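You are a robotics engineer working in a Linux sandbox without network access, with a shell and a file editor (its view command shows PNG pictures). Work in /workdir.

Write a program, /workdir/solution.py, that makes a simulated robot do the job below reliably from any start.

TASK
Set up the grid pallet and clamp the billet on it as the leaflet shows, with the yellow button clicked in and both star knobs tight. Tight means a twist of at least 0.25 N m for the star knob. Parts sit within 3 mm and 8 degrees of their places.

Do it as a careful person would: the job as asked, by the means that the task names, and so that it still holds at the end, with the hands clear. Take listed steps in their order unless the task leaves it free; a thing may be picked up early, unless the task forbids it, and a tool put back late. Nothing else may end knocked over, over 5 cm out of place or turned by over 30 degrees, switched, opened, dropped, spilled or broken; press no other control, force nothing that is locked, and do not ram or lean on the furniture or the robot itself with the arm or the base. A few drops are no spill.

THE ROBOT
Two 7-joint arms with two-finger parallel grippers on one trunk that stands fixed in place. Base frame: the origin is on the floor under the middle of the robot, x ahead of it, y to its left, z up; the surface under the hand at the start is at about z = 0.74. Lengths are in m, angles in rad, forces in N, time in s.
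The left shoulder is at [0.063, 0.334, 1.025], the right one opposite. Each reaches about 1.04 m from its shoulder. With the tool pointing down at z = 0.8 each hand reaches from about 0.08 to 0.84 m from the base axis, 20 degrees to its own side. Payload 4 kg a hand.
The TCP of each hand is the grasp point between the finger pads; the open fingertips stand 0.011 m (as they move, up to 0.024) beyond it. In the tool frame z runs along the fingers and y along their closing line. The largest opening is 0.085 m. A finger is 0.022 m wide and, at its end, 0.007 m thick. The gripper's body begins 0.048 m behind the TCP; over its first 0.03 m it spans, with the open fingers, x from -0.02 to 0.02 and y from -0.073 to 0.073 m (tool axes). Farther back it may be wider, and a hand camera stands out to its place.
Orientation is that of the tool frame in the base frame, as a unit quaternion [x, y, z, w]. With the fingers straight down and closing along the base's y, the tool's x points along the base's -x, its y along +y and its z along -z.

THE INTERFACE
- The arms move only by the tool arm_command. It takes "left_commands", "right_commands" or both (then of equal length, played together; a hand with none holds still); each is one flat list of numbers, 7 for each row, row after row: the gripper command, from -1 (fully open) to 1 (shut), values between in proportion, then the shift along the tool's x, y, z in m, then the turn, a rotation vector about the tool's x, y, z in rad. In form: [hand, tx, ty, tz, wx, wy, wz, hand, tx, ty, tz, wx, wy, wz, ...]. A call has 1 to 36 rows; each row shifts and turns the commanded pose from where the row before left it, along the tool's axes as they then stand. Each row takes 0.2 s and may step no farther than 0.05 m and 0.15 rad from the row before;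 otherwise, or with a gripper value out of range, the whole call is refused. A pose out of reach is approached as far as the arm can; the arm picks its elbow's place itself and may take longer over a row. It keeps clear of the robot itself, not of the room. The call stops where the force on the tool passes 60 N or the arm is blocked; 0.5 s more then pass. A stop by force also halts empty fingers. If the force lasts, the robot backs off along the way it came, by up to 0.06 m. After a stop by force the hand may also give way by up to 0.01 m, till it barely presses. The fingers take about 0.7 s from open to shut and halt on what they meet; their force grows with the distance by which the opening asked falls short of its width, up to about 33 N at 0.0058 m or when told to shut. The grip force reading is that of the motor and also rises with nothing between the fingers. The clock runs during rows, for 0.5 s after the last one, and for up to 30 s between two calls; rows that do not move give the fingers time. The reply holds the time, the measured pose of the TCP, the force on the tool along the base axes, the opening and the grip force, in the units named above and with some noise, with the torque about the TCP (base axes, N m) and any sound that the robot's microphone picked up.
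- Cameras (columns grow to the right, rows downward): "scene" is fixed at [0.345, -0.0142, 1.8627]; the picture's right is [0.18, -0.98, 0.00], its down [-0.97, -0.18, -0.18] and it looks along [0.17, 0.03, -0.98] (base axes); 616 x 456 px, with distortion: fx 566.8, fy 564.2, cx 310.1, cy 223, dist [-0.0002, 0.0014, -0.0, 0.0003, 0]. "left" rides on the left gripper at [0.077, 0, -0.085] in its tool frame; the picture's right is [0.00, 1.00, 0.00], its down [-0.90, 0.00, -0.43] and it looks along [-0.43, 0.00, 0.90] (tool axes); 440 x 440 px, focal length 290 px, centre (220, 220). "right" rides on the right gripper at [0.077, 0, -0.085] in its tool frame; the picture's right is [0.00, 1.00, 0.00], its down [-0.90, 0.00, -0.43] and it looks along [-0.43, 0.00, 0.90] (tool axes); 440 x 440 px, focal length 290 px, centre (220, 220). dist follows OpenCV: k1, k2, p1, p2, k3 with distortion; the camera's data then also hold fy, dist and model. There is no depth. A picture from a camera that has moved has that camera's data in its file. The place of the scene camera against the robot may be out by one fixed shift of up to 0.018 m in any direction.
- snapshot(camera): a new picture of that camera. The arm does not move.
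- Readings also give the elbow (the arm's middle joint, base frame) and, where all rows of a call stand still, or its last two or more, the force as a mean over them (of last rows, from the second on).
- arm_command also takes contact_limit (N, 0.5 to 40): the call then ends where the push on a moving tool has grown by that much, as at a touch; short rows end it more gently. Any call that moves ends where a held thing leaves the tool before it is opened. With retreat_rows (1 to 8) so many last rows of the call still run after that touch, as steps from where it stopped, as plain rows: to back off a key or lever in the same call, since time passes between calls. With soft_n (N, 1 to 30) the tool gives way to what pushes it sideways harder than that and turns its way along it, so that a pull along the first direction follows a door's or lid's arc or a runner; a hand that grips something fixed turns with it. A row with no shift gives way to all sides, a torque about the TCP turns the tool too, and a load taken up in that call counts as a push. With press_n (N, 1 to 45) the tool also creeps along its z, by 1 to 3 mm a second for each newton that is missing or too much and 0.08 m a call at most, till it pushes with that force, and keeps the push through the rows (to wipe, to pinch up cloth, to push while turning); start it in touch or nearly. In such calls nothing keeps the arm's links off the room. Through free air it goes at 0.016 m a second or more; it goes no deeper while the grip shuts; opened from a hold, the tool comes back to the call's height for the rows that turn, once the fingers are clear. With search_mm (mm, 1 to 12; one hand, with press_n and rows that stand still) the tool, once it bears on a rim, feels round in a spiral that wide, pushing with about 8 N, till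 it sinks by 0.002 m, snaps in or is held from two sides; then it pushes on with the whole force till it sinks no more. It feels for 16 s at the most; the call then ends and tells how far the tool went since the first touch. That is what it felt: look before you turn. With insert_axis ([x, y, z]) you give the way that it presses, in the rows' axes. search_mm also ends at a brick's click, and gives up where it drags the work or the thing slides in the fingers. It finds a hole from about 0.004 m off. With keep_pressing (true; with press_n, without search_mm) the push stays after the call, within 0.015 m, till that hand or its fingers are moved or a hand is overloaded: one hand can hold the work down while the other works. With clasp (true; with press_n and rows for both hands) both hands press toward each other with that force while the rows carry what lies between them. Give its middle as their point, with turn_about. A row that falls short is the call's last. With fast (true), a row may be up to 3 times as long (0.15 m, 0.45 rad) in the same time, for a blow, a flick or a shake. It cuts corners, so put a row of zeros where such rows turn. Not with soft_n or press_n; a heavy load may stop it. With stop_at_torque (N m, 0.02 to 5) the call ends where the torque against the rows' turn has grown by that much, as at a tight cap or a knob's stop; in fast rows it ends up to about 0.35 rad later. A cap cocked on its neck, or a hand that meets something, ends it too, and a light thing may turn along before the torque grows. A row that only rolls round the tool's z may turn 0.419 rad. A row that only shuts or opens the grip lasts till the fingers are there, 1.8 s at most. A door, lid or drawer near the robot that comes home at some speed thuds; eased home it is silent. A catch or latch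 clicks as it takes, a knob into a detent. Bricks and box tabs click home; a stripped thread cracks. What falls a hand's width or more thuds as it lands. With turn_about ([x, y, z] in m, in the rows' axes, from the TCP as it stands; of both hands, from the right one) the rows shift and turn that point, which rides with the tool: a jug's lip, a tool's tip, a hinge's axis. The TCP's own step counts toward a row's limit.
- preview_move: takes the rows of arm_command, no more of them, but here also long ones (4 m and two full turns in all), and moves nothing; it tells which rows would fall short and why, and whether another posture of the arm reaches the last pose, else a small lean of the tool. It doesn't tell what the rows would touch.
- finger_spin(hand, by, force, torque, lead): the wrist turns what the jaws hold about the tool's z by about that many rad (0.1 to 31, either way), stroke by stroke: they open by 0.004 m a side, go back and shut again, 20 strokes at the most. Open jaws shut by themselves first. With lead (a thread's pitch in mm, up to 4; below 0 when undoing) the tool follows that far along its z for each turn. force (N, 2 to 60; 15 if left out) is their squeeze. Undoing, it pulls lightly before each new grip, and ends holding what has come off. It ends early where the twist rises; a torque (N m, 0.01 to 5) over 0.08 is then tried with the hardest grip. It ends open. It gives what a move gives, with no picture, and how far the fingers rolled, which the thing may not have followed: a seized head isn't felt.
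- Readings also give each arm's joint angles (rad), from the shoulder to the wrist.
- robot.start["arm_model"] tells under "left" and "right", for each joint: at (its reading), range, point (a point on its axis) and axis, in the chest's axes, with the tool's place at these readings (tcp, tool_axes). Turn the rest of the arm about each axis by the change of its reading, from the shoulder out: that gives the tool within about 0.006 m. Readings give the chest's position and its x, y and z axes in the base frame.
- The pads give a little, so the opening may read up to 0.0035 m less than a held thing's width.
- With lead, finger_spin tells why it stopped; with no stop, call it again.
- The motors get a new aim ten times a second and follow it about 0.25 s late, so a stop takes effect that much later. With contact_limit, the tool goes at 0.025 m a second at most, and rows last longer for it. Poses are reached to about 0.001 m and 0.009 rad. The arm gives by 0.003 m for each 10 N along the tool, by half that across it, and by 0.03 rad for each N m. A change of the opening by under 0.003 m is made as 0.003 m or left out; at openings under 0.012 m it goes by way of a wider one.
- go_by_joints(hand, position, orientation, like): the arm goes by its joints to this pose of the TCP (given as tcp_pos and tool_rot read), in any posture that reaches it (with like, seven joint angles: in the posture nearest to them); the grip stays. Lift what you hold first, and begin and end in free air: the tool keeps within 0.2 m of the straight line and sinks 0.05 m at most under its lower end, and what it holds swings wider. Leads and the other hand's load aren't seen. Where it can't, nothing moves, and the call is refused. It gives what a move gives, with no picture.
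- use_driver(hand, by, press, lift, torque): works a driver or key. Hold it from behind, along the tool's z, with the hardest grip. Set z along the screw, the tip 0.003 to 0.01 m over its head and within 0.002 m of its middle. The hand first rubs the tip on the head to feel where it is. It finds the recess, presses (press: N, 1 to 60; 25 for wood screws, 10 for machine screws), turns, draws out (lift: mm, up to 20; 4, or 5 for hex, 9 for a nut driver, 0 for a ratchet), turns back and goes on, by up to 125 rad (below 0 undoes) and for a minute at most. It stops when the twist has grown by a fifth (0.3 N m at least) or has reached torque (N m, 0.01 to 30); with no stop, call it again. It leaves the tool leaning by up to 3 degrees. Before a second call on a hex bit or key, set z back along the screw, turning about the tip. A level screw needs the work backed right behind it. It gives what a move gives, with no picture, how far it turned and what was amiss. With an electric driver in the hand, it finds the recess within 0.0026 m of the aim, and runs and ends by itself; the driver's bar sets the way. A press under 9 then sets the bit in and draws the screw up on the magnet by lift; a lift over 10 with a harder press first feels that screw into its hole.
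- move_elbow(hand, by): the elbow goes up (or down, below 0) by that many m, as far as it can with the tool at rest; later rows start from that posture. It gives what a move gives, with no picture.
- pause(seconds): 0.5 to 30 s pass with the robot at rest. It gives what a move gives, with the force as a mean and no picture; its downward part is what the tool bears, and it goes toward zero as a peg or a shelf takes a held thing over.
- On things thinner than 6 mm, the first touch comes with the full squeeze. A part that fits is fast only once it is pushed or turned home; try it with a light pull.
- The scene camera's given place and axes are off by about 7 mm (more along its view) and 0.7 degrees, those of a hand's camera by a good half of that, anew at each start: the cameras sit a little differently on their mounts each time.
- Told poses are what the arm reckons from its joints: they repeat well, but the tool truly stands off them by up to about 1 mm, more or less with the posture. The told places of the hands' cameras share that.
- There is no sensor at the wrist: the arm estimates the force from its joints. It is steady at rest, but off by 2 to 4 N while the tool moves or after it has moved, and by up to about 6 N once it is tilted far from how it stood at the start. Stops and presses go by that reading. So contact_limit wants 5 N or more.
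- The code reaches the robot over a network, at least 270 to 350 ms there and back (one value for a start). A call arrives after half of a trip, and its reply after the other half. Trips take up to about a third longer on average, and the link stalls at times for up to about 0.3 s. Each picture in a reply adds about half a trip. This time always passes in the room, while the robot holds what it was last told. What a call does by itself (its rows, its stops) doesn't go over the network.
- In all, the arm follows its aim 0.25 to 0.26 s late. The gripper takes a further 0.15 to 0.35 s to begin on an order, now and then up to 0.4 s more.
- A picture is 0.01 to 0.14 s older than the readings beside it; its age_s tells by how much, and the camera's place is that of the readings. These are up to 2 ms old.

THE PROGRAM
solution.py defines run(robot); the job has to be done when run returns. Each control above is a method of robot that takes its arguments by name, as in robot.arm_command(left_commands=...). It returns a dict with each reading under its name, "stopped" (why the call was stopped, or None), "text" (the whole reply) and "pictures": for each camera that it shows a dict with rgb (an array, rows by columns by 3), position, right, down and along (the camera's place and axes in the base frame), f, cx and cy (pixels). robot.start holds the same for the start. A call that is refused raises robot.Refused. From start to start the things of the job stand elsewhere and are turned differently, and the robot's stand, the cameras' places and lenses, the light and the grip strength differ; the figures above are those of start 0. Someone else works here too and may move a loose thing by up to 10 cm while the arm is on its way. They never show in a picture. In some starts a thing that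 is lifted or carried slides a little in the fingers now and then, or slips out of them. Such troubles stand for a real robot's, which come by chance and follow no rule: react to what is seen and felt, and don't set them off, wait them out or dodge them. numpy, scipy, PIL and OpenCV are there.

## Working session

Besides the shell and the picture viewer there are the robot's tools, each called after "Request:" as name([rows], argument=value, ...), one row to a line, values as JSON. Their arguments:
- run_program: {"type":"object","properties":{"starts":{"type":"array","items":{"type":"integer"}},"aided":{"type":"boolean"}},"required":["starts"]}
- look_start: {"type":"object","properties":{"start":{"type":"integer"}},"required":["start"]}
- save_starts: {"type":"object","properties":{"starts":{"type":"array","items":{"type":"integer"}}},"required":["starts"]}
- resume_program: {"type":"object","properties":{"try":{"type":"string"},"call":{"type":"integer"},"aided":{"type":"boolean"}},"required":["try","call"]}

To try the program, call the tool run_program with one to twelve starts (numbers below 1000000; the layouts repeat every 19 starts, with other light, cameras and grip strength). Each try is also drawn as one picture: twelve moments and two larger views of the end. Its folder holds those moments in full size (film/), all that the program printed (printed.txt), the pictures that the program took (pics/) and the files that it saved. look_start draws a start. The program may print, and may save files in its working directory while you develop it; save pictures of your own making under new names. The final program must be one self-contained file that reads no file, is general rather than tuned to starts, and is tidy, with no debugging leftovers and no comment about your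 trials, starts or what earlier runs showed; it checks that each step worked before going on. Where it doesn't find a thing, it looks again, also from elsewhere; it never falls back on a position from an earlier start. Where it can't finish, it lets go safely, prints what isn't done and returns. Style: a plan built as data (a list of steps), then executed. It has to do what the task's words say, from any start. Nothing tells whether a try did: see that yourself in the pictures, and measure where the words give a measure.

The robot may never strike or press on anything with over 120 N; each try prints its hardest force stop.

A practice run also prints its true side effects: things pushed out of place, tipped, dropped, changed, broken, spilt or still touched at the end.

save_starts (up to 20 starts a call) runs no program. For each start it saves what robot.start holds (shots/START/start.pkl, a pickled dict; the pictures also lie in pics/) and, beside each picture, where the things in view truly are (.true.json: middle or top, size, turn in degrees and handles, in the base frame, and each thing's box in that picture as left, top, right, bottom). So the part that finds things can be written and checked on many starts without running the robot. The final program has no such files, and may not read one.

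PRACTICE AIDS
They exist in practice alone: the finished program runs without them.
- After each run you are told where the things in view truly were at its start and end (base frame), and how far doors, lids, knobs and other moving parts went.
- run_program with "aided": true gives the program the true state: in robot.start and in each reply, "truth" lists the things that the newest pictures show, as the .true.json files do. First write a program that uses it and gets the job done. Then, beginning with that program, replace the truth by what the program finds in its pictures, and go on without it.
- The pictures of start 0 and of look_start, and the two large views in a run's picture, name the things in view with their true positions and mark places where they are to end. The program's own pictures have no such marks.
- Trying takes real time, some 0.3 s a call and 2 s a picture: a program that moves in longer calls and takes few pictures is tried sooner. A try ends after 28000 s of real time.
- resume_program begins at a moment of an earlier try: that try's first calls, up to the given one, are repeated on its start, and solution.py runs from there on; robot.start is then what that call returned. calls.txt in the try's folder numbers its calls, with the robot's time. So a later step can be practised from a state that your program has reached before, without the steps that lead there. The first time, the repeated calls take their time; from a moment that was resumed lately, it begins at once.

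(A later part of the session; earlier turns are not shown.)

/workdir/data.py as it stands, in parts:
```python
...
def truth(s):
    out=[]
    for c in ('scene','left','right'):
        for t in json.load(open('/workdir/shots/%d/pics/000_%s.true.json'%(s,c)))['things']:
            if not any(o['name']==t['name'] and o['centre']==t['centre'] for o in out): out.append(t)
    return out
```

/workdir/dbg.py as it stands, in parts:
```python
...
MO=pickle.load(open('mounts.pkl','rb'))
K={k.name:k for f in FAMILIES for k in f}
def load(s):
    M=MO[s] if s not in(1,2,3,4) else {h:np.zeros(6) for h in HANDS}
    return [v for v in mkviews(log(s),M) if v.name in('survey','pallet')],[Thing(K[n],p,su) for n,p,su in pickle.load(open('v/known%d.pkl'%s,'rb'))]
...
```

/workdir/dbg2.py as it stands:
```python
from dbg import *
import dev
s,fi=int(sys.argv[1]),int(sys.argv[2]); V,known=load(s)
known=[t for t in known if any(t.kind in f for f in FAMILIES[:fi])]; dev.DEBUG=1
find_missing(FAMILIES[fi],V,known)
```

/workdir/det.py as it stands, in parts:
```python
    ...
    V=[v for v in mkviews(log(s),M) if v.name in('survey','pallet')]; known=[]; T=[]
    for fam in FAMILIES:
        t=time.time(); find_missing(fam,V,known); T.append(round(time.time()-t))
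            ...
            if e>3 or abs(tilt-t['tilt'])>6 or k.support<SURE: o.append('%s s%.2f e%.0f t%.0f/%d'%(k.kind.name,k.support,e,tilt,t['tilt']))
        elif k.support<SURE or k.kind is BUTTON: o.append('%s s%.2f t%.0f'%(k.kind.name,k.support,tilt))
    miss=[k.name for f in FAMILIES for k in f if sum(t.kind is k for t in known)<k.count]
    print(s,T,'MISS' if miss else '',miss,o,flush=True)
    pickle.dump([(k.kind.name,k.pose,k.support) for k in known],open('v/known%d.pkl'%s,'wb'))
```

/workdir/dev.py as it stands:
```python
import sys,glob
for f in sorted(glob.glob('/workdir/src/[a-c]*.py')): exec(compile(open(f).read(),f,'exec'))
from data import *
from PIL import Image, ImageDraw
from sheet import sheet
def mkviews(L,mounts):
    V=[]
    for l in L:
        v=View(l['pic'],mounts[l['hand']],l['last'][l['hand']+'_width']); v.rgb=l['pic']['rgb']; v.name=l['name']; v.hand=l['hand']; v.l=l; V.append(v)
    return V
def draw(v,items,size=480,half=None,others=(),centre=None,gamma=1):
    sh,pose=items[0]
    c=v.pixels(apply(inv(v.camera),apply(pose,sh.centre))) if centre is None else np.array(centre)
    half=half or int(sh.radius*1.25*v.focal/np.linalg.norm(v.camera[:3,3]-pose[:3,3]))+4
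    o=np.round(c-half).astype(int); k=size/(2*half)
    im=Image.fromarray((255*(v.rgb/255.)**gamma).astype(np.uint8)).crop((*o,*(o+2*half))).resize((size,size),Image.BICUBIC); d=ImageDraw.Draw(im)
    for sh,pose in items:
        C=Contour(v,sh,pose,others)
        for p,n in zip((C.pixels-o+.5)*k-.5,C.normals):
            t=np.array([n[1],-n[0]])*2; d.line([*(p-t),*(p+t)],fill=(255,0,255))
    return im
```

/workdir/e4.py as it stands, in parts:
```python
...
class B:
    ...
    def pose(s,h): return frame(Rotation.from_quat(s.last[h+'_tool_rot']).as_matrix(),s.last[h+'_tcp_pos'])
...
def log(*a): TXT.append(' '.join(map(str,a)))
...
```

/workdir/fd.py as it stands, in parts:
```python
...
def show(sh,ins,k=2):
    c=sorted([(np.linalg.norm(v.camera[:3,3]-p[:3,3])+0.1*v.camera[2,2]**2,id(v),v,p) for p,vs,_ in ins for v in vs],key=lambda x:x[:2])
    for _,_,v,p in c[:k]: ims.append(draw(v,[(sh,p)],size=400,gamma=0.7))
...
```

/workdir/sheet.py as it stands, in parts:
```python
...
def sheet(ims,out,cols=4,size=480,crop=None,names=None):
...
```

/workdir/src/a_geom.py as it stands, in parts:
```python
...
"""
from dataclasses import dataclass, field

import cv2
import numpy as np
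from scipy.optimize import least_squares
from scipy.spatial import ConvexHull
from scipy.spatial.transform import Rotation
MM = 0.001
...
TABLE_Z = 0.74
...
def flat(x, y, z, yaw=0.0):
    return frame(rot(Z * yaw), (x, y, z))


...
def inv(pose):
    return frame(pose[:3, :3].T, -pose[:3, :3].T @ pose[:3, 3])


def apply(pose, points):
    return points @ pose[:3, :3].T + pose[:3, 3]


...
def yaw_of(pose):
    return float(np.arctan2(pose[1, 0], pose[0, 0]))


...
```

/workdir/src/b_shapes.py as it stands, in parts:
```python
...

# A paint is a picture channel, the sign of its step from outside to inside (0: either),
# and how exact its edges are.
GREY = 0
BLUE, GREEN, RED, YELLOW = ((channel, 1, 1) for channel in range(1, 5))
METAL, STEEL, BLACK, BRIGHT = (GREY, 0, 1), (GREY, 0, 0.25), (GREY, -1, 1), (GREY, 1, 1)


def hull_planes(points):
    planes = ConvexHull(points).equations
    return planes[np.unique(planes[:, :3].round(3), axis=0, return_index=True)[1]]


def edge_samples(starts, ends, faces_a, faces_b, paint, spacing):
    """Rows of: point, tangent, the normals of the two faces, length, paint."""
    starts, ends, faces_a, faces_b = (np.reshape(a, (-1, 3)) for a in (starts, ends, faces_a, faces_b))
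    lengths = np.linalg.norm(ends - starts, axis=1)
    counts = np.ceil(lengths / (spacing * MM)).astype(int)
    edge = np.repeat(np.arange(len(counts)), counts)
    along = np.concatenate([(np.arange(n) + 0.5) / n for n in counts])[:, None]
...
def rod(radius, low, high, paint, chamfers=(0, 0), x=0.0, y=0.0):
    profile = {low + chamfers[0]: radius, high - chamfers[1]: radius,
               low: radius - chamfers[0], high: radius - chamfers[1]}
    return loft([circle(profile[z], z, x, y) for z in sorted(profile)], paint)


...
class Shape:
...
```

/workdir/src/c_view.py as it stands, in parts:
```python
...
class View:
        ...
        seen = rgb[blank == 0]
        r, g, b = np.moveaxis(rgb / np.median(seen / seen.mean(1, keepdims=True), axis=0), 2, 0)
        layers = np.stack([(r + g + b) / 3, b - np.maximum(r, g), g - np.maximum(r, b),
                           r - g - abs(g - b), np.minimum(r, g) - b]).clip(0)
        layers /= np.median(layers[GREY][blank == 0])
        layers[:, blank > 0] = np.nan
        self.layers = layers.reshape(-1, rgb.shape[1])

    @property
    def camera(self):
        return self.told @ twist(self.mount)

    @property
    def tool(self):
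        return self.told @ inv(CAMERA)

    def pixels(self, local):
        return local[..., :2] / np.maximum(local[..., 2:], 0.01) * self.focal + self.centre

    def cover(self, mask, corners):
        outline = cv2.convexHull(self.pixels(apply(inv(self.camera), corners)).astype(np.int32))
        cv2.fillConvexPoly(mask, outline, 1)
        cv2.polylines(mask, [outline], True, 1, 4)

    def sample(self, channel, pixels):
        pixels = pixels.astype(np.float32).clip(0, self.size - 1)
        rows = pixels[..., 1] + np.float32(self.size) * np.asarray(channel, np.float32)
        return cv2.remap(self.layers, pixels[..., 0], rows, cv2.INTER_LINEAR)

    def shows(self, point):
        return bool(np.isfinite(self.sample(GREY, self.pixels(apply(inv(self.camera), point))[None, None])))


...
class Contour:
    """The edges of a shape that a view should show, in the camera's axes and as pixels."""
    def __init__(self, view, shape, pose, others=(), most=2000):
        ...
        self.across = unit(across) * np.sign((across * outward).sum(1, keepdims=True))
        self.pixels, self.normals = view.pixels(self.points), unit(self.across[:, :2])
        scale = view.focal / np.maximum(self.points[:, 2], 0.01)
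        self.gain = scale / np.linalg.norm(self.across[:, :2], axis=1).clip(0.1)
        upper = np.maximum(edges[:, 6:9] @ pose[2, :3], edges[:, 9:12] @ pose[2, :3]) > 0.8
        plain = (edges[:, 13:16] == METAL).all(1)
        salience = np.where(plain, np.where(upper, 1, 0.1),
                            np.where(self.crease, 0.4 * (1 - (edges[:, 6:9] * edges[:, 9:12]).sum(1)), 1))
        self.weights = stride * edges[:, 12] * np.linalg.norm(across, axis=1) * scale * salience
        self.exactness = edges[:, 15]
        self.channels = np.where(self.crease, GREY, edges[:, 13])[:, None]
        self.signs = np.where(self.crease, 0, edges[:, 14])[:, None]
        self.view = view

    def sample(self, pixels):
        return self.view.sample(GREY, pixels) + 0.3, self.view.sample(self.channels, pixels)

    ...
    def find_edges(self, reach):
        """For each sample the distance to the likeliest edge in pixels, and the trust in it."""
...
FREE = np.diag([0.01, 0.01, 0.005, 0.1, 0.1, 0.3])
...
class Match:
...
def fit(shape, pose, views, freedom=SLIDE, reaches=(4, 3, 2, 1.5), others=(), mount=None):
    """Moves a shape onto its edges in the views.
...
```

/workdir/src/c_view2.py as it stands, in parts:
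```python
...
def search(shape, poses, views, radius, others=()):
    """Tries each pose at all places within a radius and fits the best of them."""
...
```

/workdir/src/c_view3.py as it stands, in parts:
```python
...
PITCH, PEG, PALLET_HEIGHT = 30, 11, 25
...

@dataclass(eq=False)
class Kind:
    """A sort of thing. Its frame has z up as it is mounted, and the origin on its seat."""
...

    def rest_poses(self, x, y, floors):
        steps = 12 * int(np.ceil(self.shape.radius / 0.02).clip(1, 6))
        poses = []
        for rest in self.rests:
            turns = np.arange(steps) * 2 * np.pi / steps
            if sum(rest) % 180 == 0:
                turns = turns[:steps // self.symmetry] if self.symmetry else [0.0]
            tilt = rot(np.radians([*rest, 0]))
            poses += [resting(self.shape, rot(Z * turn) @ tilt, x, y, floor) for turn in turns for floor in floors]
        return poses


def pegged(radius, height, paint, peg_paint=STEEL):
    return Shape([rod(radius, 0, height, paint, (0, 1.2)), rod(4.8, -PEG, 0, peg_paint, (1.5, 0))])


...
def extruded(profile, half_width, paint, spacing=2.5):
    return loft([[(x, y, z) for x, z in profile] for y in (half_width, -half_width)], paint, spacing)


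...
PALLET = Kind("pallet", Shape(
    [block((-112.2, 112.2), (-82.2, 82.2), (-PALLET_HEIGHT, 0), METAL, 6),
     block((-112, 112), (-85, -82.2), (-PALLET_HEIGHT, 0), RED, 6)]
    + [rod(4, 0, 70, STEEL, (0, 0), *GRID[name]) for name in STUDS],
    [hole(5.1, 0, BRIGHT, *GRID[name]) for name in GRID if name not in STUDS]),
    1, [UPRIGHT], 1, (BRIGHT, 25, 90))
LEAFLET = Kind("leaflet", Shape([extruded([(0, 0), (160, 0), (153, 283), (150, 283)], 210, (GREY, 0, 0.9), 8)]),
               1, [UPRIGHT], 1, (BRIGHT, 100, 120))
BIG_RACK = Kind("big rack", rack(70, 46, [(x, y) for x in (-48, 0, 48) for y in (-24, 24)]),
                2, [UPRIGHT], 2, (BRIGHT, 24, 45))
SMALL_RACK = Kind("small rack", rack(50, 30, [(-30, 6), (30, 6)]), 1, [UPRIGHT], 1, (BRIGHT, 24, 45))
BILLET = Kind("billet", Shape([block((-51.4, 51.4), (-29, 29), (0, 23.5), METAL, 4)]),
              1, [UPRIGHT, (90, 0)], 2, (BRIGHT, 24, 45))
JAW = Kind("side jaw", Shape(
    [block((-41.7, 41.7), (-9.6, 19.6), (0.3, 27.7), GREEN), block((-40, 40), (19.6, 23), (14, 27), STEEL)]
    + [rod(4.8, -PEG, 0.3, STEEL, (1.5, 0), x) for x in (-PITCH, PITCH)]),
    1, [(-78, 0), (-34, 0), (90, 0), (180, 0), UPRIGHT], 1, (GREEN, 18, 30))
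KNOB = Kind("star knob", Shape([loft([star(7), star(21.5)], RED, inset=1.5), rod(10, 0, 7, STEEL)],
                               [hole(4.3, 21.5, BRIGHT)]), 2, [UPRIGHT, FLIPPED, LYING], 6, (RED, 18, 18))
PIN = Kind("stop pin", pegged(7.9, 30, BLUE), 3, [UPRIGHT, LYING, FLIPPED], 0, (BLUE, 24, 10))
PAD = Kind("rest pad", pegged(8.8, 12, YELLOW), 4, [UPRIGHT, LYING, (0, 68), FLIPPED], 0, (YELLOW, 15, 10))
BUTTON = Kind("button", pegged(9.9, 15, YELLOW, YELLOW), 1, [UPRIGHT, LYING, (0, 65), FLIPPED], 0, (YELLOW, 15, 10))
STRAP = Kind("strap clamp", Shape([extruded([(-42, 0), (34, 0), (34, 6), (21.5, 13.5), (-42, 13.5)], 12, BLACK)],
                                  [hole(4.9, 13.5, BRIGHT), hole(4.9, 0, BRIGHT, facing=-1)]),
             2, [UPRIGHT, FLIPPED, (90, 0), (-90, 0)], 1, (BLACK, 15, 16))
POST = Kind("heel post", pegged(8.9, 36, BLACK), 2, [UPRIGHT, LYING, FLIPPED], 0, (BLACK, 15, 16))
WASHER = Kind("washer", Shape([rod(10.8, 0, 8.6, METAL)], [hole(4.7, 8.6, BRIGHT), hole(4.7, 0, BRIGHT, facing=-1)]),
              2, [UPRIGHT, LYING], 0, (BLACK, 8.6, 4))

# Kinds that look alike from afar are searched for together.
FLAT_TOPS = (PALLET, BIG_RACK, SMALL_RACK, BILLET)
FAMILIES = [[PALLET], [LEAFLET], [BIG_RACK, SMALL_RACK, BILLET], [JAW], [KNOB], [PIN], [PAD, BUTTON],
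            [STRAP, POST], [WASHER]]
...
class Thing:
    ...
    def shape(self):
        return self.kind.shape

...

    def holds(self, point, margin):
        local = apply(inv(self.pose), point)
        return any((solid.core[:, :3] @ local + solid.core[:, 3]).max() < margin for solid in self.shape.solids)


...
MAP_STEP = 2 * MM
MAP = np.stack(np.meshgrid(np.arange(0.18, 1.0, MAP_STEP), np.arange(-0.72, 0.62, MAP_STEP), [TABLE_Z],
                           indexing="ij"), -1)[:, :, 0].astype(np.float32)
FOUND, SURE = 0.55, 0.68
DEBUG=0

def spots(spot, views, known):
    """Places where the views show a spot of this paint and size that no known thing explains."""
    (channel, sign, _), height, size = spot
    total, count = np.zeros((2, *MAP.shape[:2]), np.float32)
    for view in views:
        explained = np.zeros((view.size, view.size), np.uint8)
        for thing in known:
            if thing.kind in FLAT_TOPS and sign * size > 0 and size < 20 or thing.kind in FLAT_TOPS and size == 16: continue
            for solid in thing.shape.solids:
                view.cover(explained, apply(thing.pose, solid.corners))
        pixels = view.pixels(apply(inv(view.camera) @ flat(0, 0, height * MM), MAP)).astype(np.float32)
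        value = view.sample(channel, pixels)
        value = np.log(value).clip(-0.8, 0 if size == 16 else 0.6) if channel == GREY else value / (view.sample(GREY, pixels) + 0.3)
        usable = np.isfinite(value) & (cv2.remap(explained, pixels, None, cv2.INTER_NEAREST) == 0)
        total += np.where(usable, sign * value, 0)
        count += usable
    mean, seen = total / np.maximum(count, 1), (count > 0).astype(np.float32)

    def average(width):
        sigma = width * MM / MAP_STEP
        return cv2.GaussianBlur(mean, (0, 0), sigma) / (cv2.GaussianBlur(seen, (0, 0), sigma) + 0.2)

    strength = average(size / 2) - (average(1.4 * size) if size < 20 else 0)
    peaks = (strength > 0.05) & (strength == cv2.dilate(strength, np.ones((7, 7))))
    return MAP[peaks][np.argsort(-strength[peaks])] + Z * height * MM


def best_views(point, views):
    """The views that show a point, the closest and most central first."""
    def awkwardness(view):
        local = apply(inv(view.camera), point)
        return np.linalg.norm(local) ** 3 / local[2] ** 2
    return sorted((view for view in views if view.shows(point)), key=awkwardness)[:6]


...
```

```bash
cd /workdir; export OMP_NUM_THREADS=1 OPENBLAS_NUM_THREADS=1; python3 dbg2.py 14 1 | head -3; python3 dbg2.py 7 6 | head -10; python3 dbg.py 15:pad:0 15:pad:2 14:pad:3 14:button:0 9:button:0 12:leaflet:0 17:leaflet:0 8:knob:1
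```

```text
leaflet [0.88  0.056 0.84 ] [0.74] 8 [0.873 0.008 0.882] 1.0 0.38 -68
leaflet [0.618 0.154 0.84 ] [0.74] 8 [0.586 0.083 0.881] 1.0 0.16 -299
leaflet [ 0.624 -0.406  0.84 ] [0.74] 8 [ 0.587 -0.455  0.882] 1.0 0.12 -252
rest pad [ 0.364 -0.182  0.755] [0.74] 3 [ 0.364 -0.177  0.754] 0.04 0.7 28
button [ 0.364 -0.182  0.755] [0.74] 3 [ 0.363 -0.178  0.75 ] 0.0 0.56 13
rest pad [0.712 0.306 0.755] [0.74] 4 [0.712 0.306 0.751] 1.0 0.65 23
button [0.712 0.306 0.755] [0.74] 4 [0.712 0.307 0.753] 1.0 0.36 -12
rest pad [0.716 0.406 0.755] [0.74] 3 [0.715 0.404 0.752] 1.0 0.66 19
button [0.716 0.406 0.755] [0.74] 3 [0.715 0.404 0.753] 1.0 0.34 -10
rest pad [0.49  0.266 0.755] [0.74] 4 [0.489 0.266 0.751] 1.0 0.58 16
button [0.49  0.266 0.755] [0.74] 4 [0.491 0.267 0.753] 1.0 0.3 -21
rest pad [0.402 0.412 0.755] [0.74] 4 [0.403 0.412 0.752] 1.0 0.62 16
button [0.402 0.412 0.755] [0.74] 4 [0.401 0.412 0.753] 1.0 0.35 -10
```

View /workdir/v/a.png

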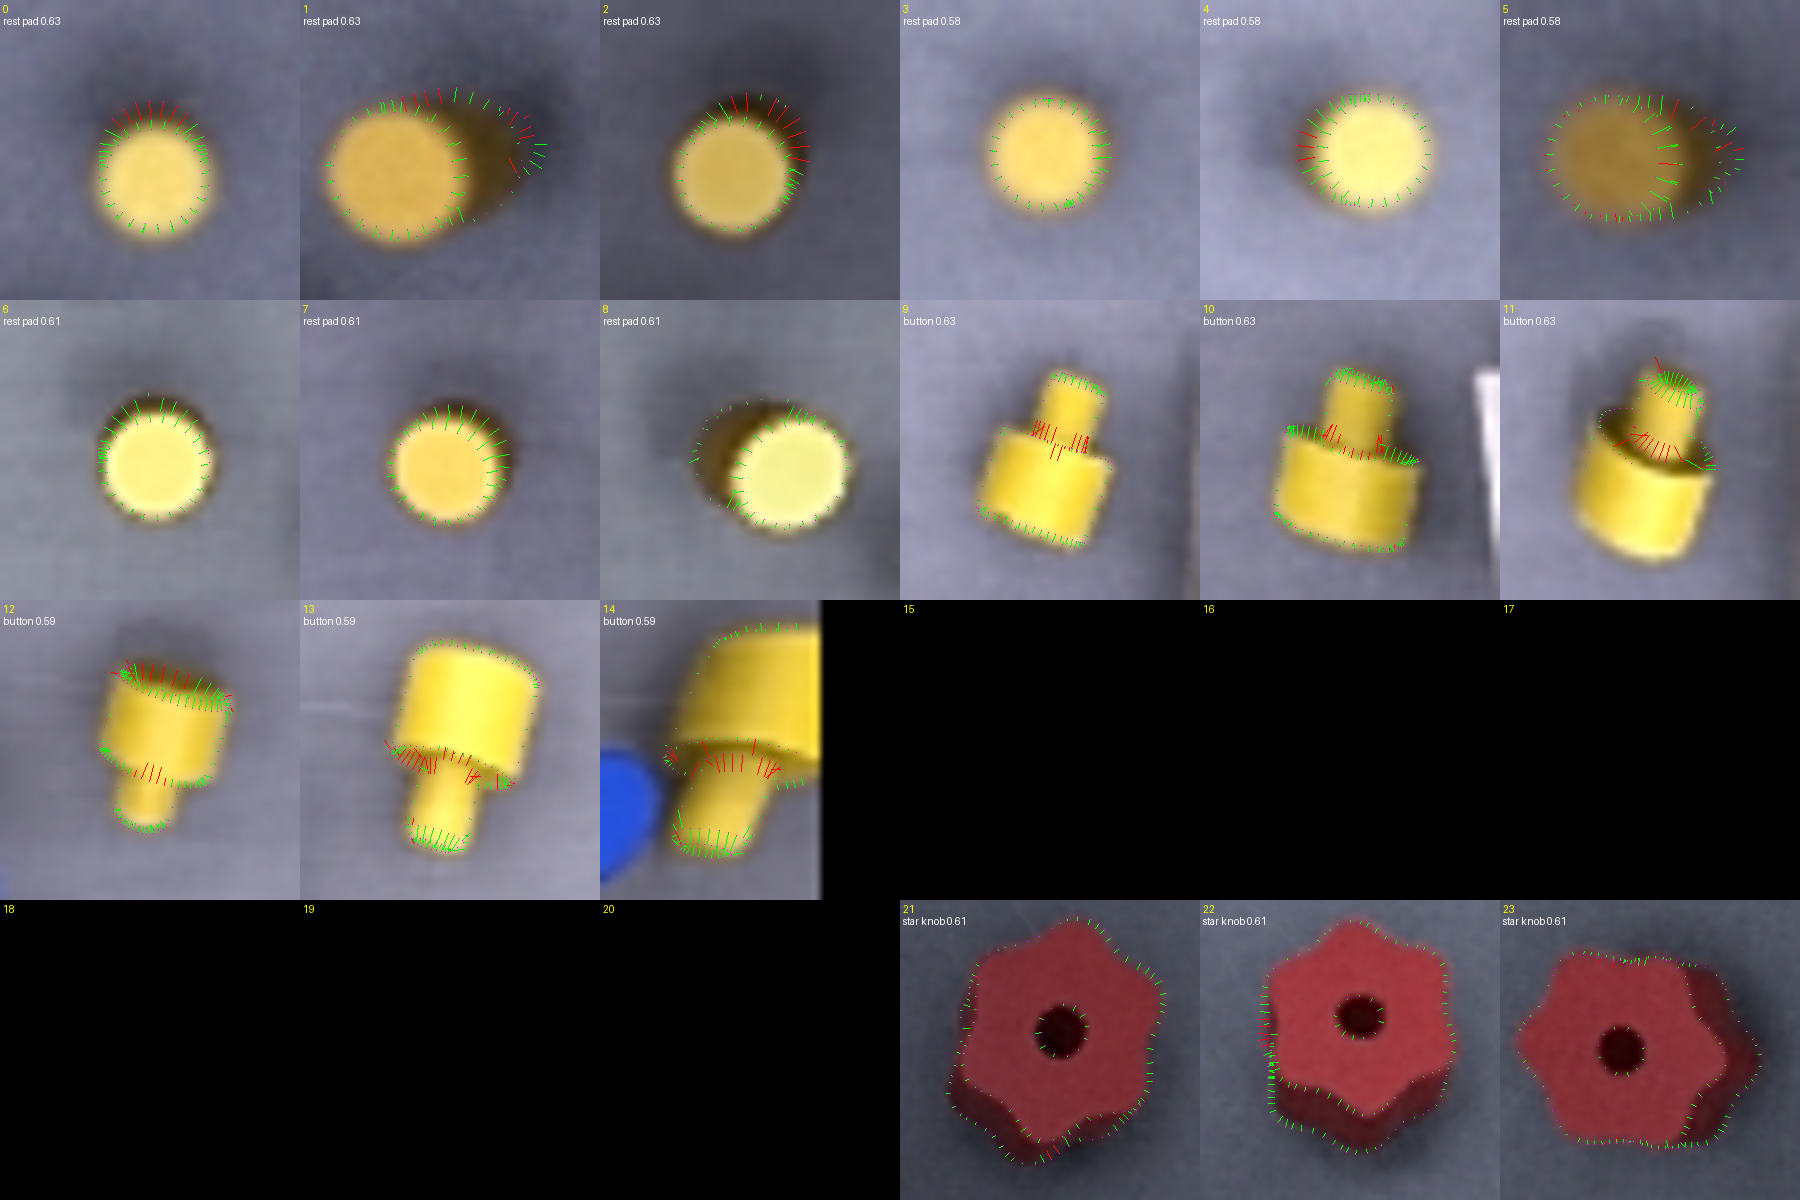

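```bash
cd /workdir; export OMP_NUM_THREADS=1 OPENBLAS_NUM_THREADS=1; cat > t4.py <<'E'
from dbg import *
for s in [0]+list(range(5,19)):
    V,known=load(s); tr=[t['centre'] for t in truth(s) if t['name']=='rest pad']; o={0:[],1:[]}
    for t in known:
        if t.kind in(PAD,BUTTON):
            H=[]
            for v in best_views(t.centre,V):
                rgb=v.rgb.astype(float)+1; wb=np.median((rgb/rgb.mean(2,keepdims=True))[:270].reshape(-1,3),0)
                p=v.pixels(apply(inv(v.camera),t.centre)).astype(int); c=rgb[max(p[1]-9,0):p[1]+9,max(p[0]-9,0):p[0]+9].reshape(-1,3); c=c[c.max(1)<245]/wb
                c=c[(c[:,1]-c[:,2])>0.3*c.mean(1)]
                if len(c)>5: H.append(np.median((c[:,0]-c[:,1])/(c[:,0]-c[:,2])))
            o[int(min(np.linalg.norm(t.centre-c) for c in tr)>0.02)].append((round(float(np.median(H)),2),round(float(np.ptp(H)),2)))
    print(s,o)
ims=[]
for s,x,y in((14,0.873,0.008),(11,0.80,0.04)):
    V,known=load(s); vs=[v for v in V if v.camera[0,3]>0.6]
    m=search(LEAFLET.shape,LEAFLET.rest_poses(x,y,[.74]),vs,0.08); t=Thing(LEAFLET,m.pose,m.support); print(t.centre,yaw_of(m.pose))
    ims+=[draw(v,[(t.shape,t.pose)],half=220,centre=(220,220)) for v in V[6:10]]
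sheet(ims,'v/a.png',4,440)
E
python3 t4.py
```

```text
0 {0: [(0.22, 0.14), (0.13, 0.18), (0.22, 0.14), (0.14, 0.05)], 1: []}
5 {0: [(0.24, 0.1), (0.33, 0.05), (0.32, 0.08), (0.3, 0.05)], 1: [(0.19, 0.01)]}
6 {0: [(0.31, 0.07), (0.3, 0.11), (0.31, 0.24), (0.31, 0.09)], 1: [(0.18, 0.01)]}
7 {0: [(0.31, 0.07), (0.32, 0.07), (0.22, 0.13)], 1: [(0.19, 0.01)]}
8 {0: [(0.31, 0.03), (0.25, 0.08), (0.24, 0.16)], 1: [(0.18, 0.02)]}
9 {0: [(0.33, 0.02), (0.23, 0.16), (0.26, 0.23), (0.29, 0.22)], 1: [(0.19, 0.0)]}
10 {0: [(0.24, 0.17), (0.27, 0.15), (0.22, 0.2), (0.31, 0.2)], 1: [(0.19, 0.02)]}
11 {0: [(0.32, 0.03), (0.29, 0.01), (0.33, 0.07), (0.33, 0.01)], 1: [(0.18, 0.01)]}
12 {0: [(0.31, 0.13), (0.28, 0.13), (0.33, 0.02), (0.19, 0.17)], 1: [(0.19, 0.01)]}
13 {0: [(0.26, 0.2), (0.31, 0.05), (0.32, 0.05)], 1: [(0.19, 0.01)]}
14 {0: [(0.29, 0.18), (0.31, 0.09), (0.3, 0.05), (0.29, 0.08)], 1: [(0.19, 0.01)]}
15 {0: [(0.29, 0.1), (0.21, 0.11), (0.27, 0.12)], 1: [(0.19, 0.01)]}
16 {0: [(0.32, 0.09), (0.31, 0.2), (0.3, 0.13)], 1: [(0.19, 0.02)]}
17 {0: [(0.27, 0.1), (0.32, 0.02), (0.3, 0.05)], 1: [(0.2, 0.01)]}
18 {0: [(0.27, 0.24), (0.3, 0.06), (0.31, 0.06)], 1: [(0.19, 0.01)]}
[ 0.872 -0.013  0.882] -0.0436016047492454
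[0.821 0.04  0.881] 0.13473430221290836
```

View /workdir/v/a.png

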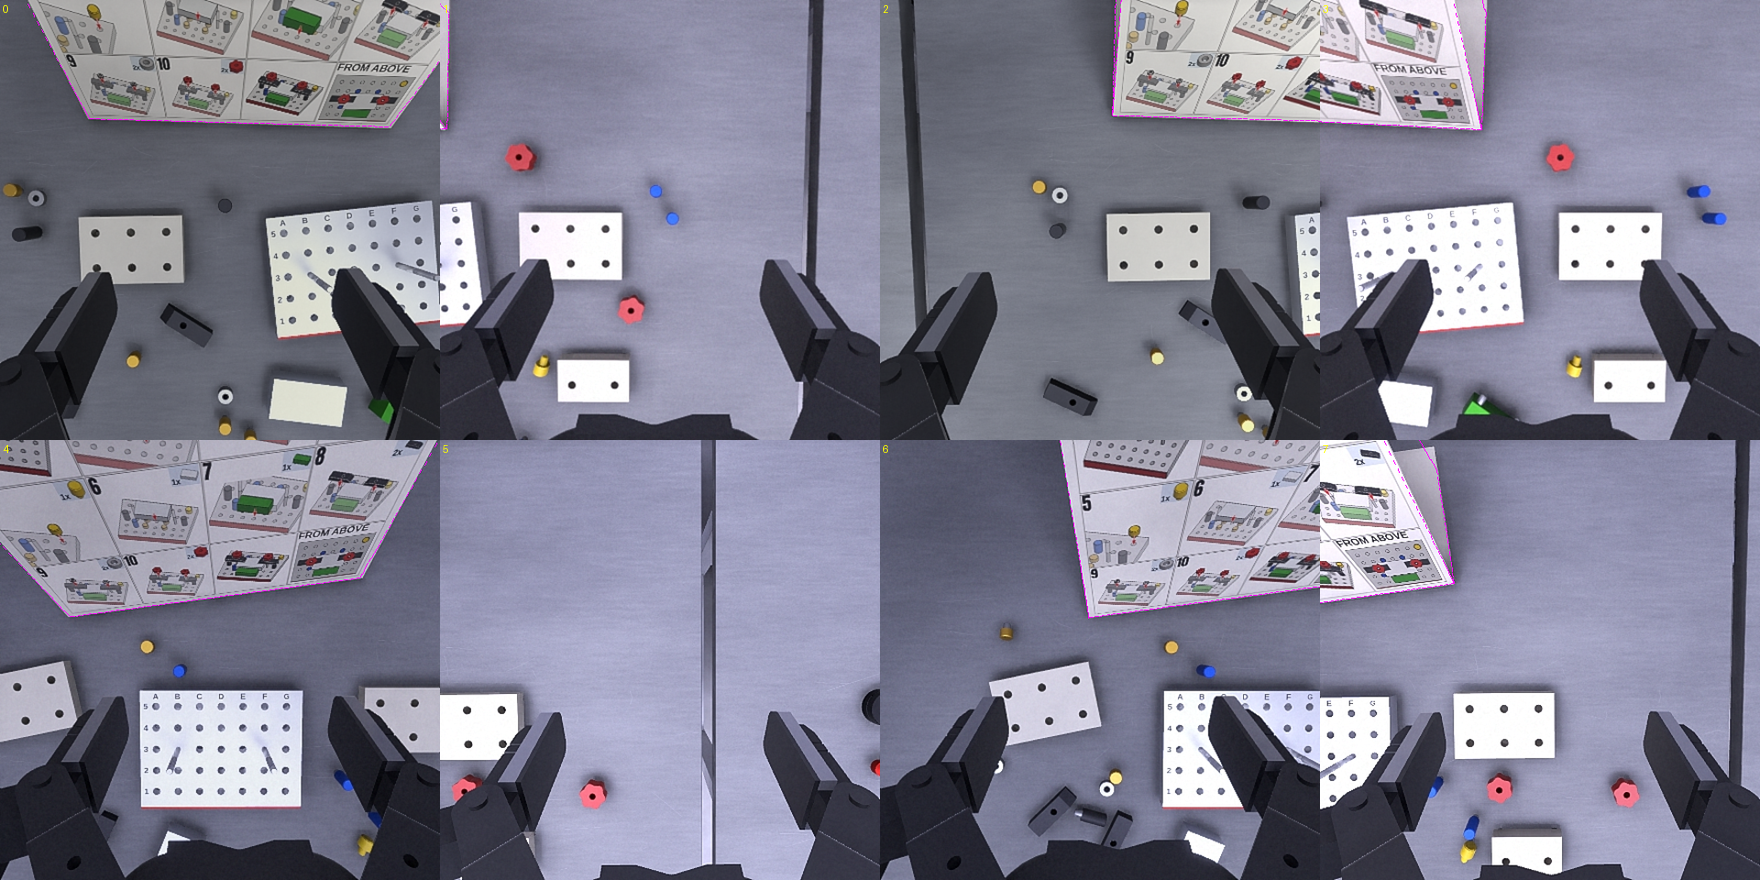

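```bash
cd /workdir; python3 - <<'E'
s=open('src/b_shapes.py').read()
a=s.index("# A paint is"); b=s.index("def hull_planes")
s=s[:a]+'''GREY = 0


class Paint(NamedTuple):
    channel: int            # the picture's channel that shows it
    sign: int               # of that channel's step from outside to inside; 0 for either
    exactness: float = 1.0  # of its edges: glints make them vague
    sides: float = 1.0      # how well the edges show that don't bound a top face


BLUE, GREEN, RED, YELLOW = (Paint(channel, 1) for channel in range(1, 5))
BLACK, BRIGHT, BRASS = Paint(GREY, -1), Paint(GREY, 1), YELLOW._replace(sides=0.4)
METAL, STEEL = Paint(GREY, 0, sides=0.1), Paint(GREY, 0, exactness=0.2)


'''+s[b:]
open('src/b_shapes.py','w').write(s)
s=open('src/a_geom.py').read()
s=s.replace("from dataclasses import dataclass, field\n","from dataclasses import dataclass, field\nfrom typing import NamedTuple\n").replace("from scipy.optimize import least_squares\n","")
open('src/a_geom.py','w').write(s)
s=open('src/c_view.py').read()
a=s.index("        plain = "); b=s.index("        self.weights = stride")
s=s[:a]+'''        bend = 1 - (edges[:, 6:9] * edges[:, 9:12]).sum(1)
        salience = np.where(upper, 1, edges[:, 16]) * np.where(self.crease & (edges[:, 16] == 1), 0.4 * bend, 1)
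'''+s[b:]
open('src/c_view.py','w').write(s)
s=open('src/c_view3.py').read()
s=s.replace('''def pegged(radius, height, paint, peg_paint=STEEL):
    return Shape([rod(radius, 0, height, paint, (0, 1.2)),''','''def pegged(radius, height, paint, chamfer=0.0, peg_paint=STEEL):
    return Shape([rod(radius, 0, height, paint, (0, chamfer)),''')
s=s.replace("pegged(7.9, 30, BLUE)","pegged(7.8, 29.7, BLUE)").replace("pegged(8.8, 12, YELLOW)","pegged(8.4, 11.7, BRASS)").replace("pegged(9.9, 15, YELLOW, YELLOW)","pegged(9.8, 14.4, YELLOW, 1.0, YELLOW)").replace("pegged(8.9, 36, BLACK)","pegged(8.9, 35.7, BLACK)")
s=s.replace("[(0, 0), (160, 0), (153, 283), (150, 283)], 210, (GREY, 0, 0.9), 8)","[(0, 0), (1, 0), (151, 283), (150, 283)], 210, STEEL, 8)")
a=s.index("# Kinds that look alike"); b=s.index("@dataclass(eq=False)\nclass Thing")
s=s[:a]+'''# They are searched for in this order, so that no kind takes the place of a larger look-alike.
FLAT_TOPS = (PALLET, BIG_RACK, SMALL_RACK, BILLET)
KINDS = (PALLET, LEAFLET, BIG_RACK, SMALL_RACK, BILLET, JAW, KNOB, PIN, BUTTON, PAD, STRAP, POST, WASHER)


'''+s[b:]
a=s.index("def spots"); 
s=s[:a]+'''def spots(kind, views, known):
    """Places where the views show a spot of the kind's paint and size that no known thing explains."""
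    paint, height, size = kind.spot
    see_through = () if kind in (*FLAT_TOPS, LEAFLET, WASHER) else FLAT_TOPS
    total, count = np.zeros((2, *MAP.shape[:2]), np.float32)
    for view in views:
        explained = np.zeros((view.size, view.size), np.uint8)
        for thing in known:
            for solid in thing.shape.solids if thing.kind not in see_through else ():
                view.cover(explained, apply(thing.pose, solid.corners))
        pixels = view.pixels(apply(inv(view.camera) @ flat(0, 0, height * MM), MAP)).astype(np.float32)
        grey = view.sample(GREY, pixels)
        if paint.channel == GREY:
            value = paint.sign * np.log(grey).clip(-0.8, 0 if see_through else 0.6)
        else:
            value = view.sample(paint.channel, pixels) / (grey + 0.3)
        usable = np.isfinite(value) & (cv2.remap(explained, pixels, None, cv2.INTER_NEAREST) == 0)
        total += np.where(usable, value, 0)
        count += usable
    mean, seen = total / np.maximum(count, 1), (count > 0).astype(np.float32)

    def average(width):
        sigma = width * MM / MAP_STEP
        return cv2.GaussianBlur(mean, (0, 0), sigma) / (cv2.GaussianBlur(seen, (0, 0), sigma) + 0.2)

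    strength = average(size / 2) - (average(1.4 * size) if size < 20 else 0)
    peaks = (strength > 0.04) & (strength == cv2.dilate(strength, np.ones((7, 7))))
    return MAP[peaks][np.argsort(-strength[peaks])] + Z * height * MM


def best_views(point, views):
    """The views that show a point, the closest and most central first."""
    def awkwardness(view):
        local = apply(inv(view.camera), point)
        return np.linalg.norm(local) ** 3 / local[2] ** 2
    return sorted((view for view in views if view.shows(point)), key=awkwardness)[:6]


def recognise(kind, point, views, known, radius=None):
    """The thing of this kind that best explains the views near a point, on the table or on something."""
    if kind is not LEAFLET:
        views = best_views(point, views)
    radius = radius or 0.5 * min(kind.shape.radius, 0.2) + 0.006
    under = [thing for thing in known if kind not in FLAT_TOPS and thing.kind in (*FLAT_TOPS, STRAP, WASHER)
             and thing.holds(np.r_[point[:2], thing.top - 2 * MM], 0.02)]
    floors = {TABLE_Z} | {round(thing.top - sunk * MM, 3) for thing in under for sunk in (0, PEG)}
    best = Match(flat(*point), 0.0, -np.inf)
    for floor in sorted(floors, key=lambda floor: abs(floor - TABLE_Z)):
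        if views and floor >= TABLE_Z and best.support < SURE:
            match = search(kind.shape, kind.rest_poses(*point[:2], floor), views, radius, known)
            if 0.35 < match.support < FOUND and len(views) > 1:
                leaning = fit(kind.shape, match.pose, views, FREE, others=known)
                match = leaning if leaning.support > match.support + 0.12 else match
            centre = apply(match.pose, kind.shape.centre)
            if DEBUG: print(kind.name,point,floor,len(views),centre,round(match.pose[2,2],2),round(match.support,2),round(match.evidence))
            if match.evidence > best.evidence and not any(other.holds(centre, 0.002) for other in known):
                best = match
    return Thing(kind, best.pose, best.support)


def find_missing(kind, views, known):
    """Adds to the known things those of a kind that are lacking and that the views show."""
    lacking = kind.count - sum(thing.kind is kind for thing in known)
    tried, found = [], []
    while len(tried) < 3 * lacking + 10 and sum(thing.support > SURE for thing in found) < lacking:
        point = next((point for point in spots(kind, views, known + found)
                      if on_table(point, known) and all(np.linalg.norm(point - old) > 0.008 for old in tried)), None)
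        if point is None:
            break
        tried.append(point)
        thing = recognise(kind, point, views, known + found)
        if thing.support > FOUND:
            found.append(thing)
    known += sorted(found, key=lambda thing: -thing.support)[:lacking]


def on_table(point, known):
    offset = point - known[0].centre if known else np.zeros(3)
    return -0.29 < offset[0] < 0.45 and abs(offset[1]) < 0.59
'''
s=s.replace("def rest_poses(self, x, y, floors)","def rest_poses(self, x, y, floor)").replace(" for turn in turns for floor in floors]"," for turn in turns]")
s=s.replace("""    def holds(""","""    @property
    def top(self):
        return apply(self.pose, self.shape.solids[0].corners)[:, 2].max()

    def holds(""").replace("FOUND, SURE = 0.55, 0.68","FOUND, SURE = 0.5, 0.64")
open('src/c_view3.py','w').write(s)
for f in ('det.py','dbg.py','dbg2.py'):
    s=open(f).read()
    s=s.replace("for fam in FAMILIES","for fam in KINDS").replace("for f in FAMILIES for k in f","for k in KINDS").replace("any(t.kind in f for f in FAMILIES[:fi])","t.kind in KINDS[:fi]").replace("FAMILIES[fi]","KINDS[fi]").replace(" or k.kind is BUTTON","")
    s=s.replace("print(s,T,","print(s,sum(T),")
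    open(f,'w').write(s)
E
export OMP_NUM_THREADS=1 OPENBLAS_NUM_THREADS=1; python3 det.py 0 5 6 7 8 9 10 & python3 det.py 11 12 13 14 15 16 17 18; wait
```

```text
0 38  [] ['leaflet s0.51 t0', 'big rack s0.62 t0', 'button s0.57 t90']
11 43 MISS ['leaflet'] ['big rack s0.61 t0', 'big rack s0.59 t0', 'small rack s0.62 t0', 'button s0.64 t90', 'rest pad s0.64 e2 t0/0', 'rest pad s0.55 e1 t68/68', 'heel post s0.69 e10 t90/90']
12 55 MISS ['leaflet'] ['big rack s0.64 t0', 'billet s0.58 e2 t0/0', 'star knob s0.60 t0', 'star knob s0.55 t0', 'button s0.58 t90', 'washer s0.63 e1 t0/0']
5 64 MISS ['leaflet'] ['big rack s0.56 t0', 'side jaw s0.64 e3 t0/8']
6 45 MISS ['leaflet'] ['big rack s0.61 t0']
13 55 MISS ['leaflet'] ['big rack s0.63 t0', 'big rack s0.53 t0']
14 34 MISS ['leaflet'] []
7 53 MISS ['leaflet'] ['button s0.58 t90']
15 37 MISS ['rest pad'] ['leaflet s0.54 t0', 'big rack s0.63 t0']
8 61 MISS ['leaflet'] ['star knob s0.61 t0', 'button s0.52 t90', 'rest pad s0.61 e1 t0/0']
16 42 MISS ['leaflet'] ['rest pad s0.58 e1 t0/0', 'rest pad s0.58 e1 t0/0']
9 38 MISS ['leaflet'] ['big rack s0.61 t0', 'button s0.63 t90']
17 56  [] ['leaflet s0.58 t0', 'big rack s0.58 t0', 'side jaw s0.62 e2 t78/78', 'button s0.63 t90', 'heel post s0.61 e2 t0/0', 'washer s0.63 e1 t0/0']
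10 38 MISS ['leaflet'] ['button s0.63 t90']
18 42 MISS ['leaflet'] ['button s0.58 t90']
```

```bash
cd /workdir; export OMP_NUM_THREADS=1 OPENBLAS_NUM_THREADS=1; python3 dbg2.py 15 9 | tail -12;  cat > t4.py <<'E'
from dbg import *
exec(open('dims.py').read())
def leaflet(w=210,l=320,lean=28,z0=0.):
    s,c=l*np.sin(np.radians(lean)),l*np.cos(np.radians(lean))
    return Shape([extruded([(0,z0),(1,z0),(s+1,c),(s,c)],w,Paint(GREY,0),8)])
ins=[]
for s,x,y in((14,0.873,0.008),(11,0.80,0.04),(0,0.87,-0.03),(6,0.78,-0.17),(13,0.86,-0.045)):
    V,known=load(s); vs=V
    m=search(LEAFLET.shape,LEAFLET.rest_poses(x,y,.74),vs,0.1); t=Thing(LEAFLET,m.pose,m.support); print(t.centre,yaw_of(m.pose),m.support)
    m=fit(t.shape,m.pose,vs,FREE*3,(8,6,4,3,2,2)); print('   ',m.pose[2],m.support)
    for v in vs:
        C=Contour(v,t.shape,m.pose)
        if len(C.index):
            d,tr=C.find_edges(2); e=t.shape.edges[C.index]
            if s in(14,11) and C.weights.sum()>50: print([ (n,int(C.weights[k].sum()),round(float(np.average(d[k],weights=C.weights[k]*tr[k]+1e-9)),1),round(float(np.average(tr[k],weights=C.weights[k]+1e-9)),1)) for n,k in (('bot',e[:,2]<1e-4),('top',e[:,2]>.282),('L',e[:,1]>.2099),('R',e[:,1]<-.2099)) if C.weights[k].sum()>0])
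E
python3 t4.py
```

```text
rest pad [0.548 0.01  0.755] 0.74 6 [0.549 0.008 0.751] 1.0 0.72 51
rest pad [0.67  0.284 0.755] 0.74 3 [0.671 0.284 0.751] 1.0 0.67 18
rest pad [0.506 0.026 0.755] 0.74 5 [0.506 0.027 0.751] 1.0 0.72 39
rest pad [0.686 0.084 0.755] 0.74 5 [0.674 0.08  0.751] 1.0 0.0 -4
rest pad [0.686 0.084 0.755] 0.753 5 [0.684 0.078 0.764] 1.0 0.54 9
rest pad [0.686 0.084 0.755] 0.764 5 [0.684 0.078 0.775] -1.0 0.45 1
rest pad [ 0.49  -0.124  0.755] 0.74 6 [ 0.478 -0.124  0.748] 0.0 0.4 -2
rest pad [ 0.49  -0.124  0.755] 0.752 6 [ 0.502 -0.127  0.76 ] 0.37 0.28 -39
rest pad [ 0.49  -0.124  0.755] 0.764 6 [ 0.499 -0.123  0.772] 0.37 0.24 -47
rest pad [ 0.45  -0.126  0.755] 0.74 6 [ 0.45  -0.123  0.748] 0.0 0.35 -2
rest pad [ 0.45  -0.126  0.755] 0.752 6 [ 0.444 -0.125  0.76 ] 0.0 0.18 -21
rest pad [ 0.45  -0.126  0.755] 0.764 6 [ 0.452 -0.13   0.772] 0.37 0.19 -39
[ 0.868 -0.013  0.881] -0.04320566611830322 0.8531909499215045
    [-0.033  0.     0.999  0.744] 0.9100209761530329
[('bot', 291, 0.1, 1.0), ('L', 103, 0.1, 1.0), ('R', 63, -0.2, 1.0)]
[('bot', 191, 0.5, 1.0), ('L', 140, 0.4, 1.0)]
[('bot', 144, -0.5, 1.0), ('R', 158, -0.2, 0.9)]
[('bot', 54, 0.4, 1.0), ('L', 128, 0.0, 1.0)]
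[('bot', 285, -0.6, 1.0), ('L', 19, -0.4, 1.0), ('R', 121, -0.1, 1.0)]
[('bot', 138, -0.5, 1.0), ('R', 46, 0.3, 1.0)]
[('bot', 132, 0.0, 1.0), ('R', 50, 0.1, 1.0)]
[('bot', 126, -0.7, 0.9)]
[('bot', 286, -0.6, 1.0), ('L', 5, -0.6, 1.0), ('R', 86, 0.5, 1.0)]
[('bot', 156, 1.3, 1.0), ('R', 38, 0.4, 1.0)]
[('bot', 113, 0.4, 1.0), ('R', 41, -0.4, 1.0)]
[('bot', 71, 1.2, 1.0), ('R', 22, 0.2, 1.0)]
[('bot', 153, 1.0, 0.9), ('R', 84, 0.5, 1.0)]
[0.818 0.039 0.881] 0.13533194127572112 0.7763079261793105
    [-0.031 -0.002  1.     0.744] 0.9205825049710276
[('bot', 283, -0.3, 1.0), ('L', 86, 0.5, 1.0), ('R', 123, 0.0, 1.0)]
[('bot', 214, -0.2, 1.0), ('L', 161, 0.7, 1.0)]
[('bot', 121, 0.0, 1.0), ('R', 186, 0.5, 1.0)]
[('bot', 76, -0.0, 1.0), ('L', 211, 0.1, 1.0)]
[('bot', 273, 0.3, 1.0), ('R', 126, 0.4, 1.0)]
[('bot', 216, 0.8, 1.0)]
[('bot', 167, 1.2, 1.0)]
[('bot', 68, 0.5, 1.0)]
[('bot', 273, 0.1, 1.0), ('L', 40, -0.3, 1.0)]
[('bot', 190, -0.7, 1.0)]
[('bot', 134, -1.2, 1.0)]
[('bot', 53, -0.7, 1.0)]
[('bot', 258, -0.5, 1.0), ('R', 11, 0.5, 1.0)]
[ 0.87  -0.014  0.882] 0.092572456425396 0.7482468945735281
    [-0.04  -0.001  0.999  0.744] 0.8871884967213942
[ 0.76  -0.17   0.882] 0.09410039210546552 0.4093490332052003
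    [-0.043  0.002  0.999  0.744] 0.7765468044284233
[ 0.857 -0.044  0.881] -0.009636874501480742 0.7529219585432043
    [-0.028 -0.001  1.     0.744] 0.9066093277207555
```

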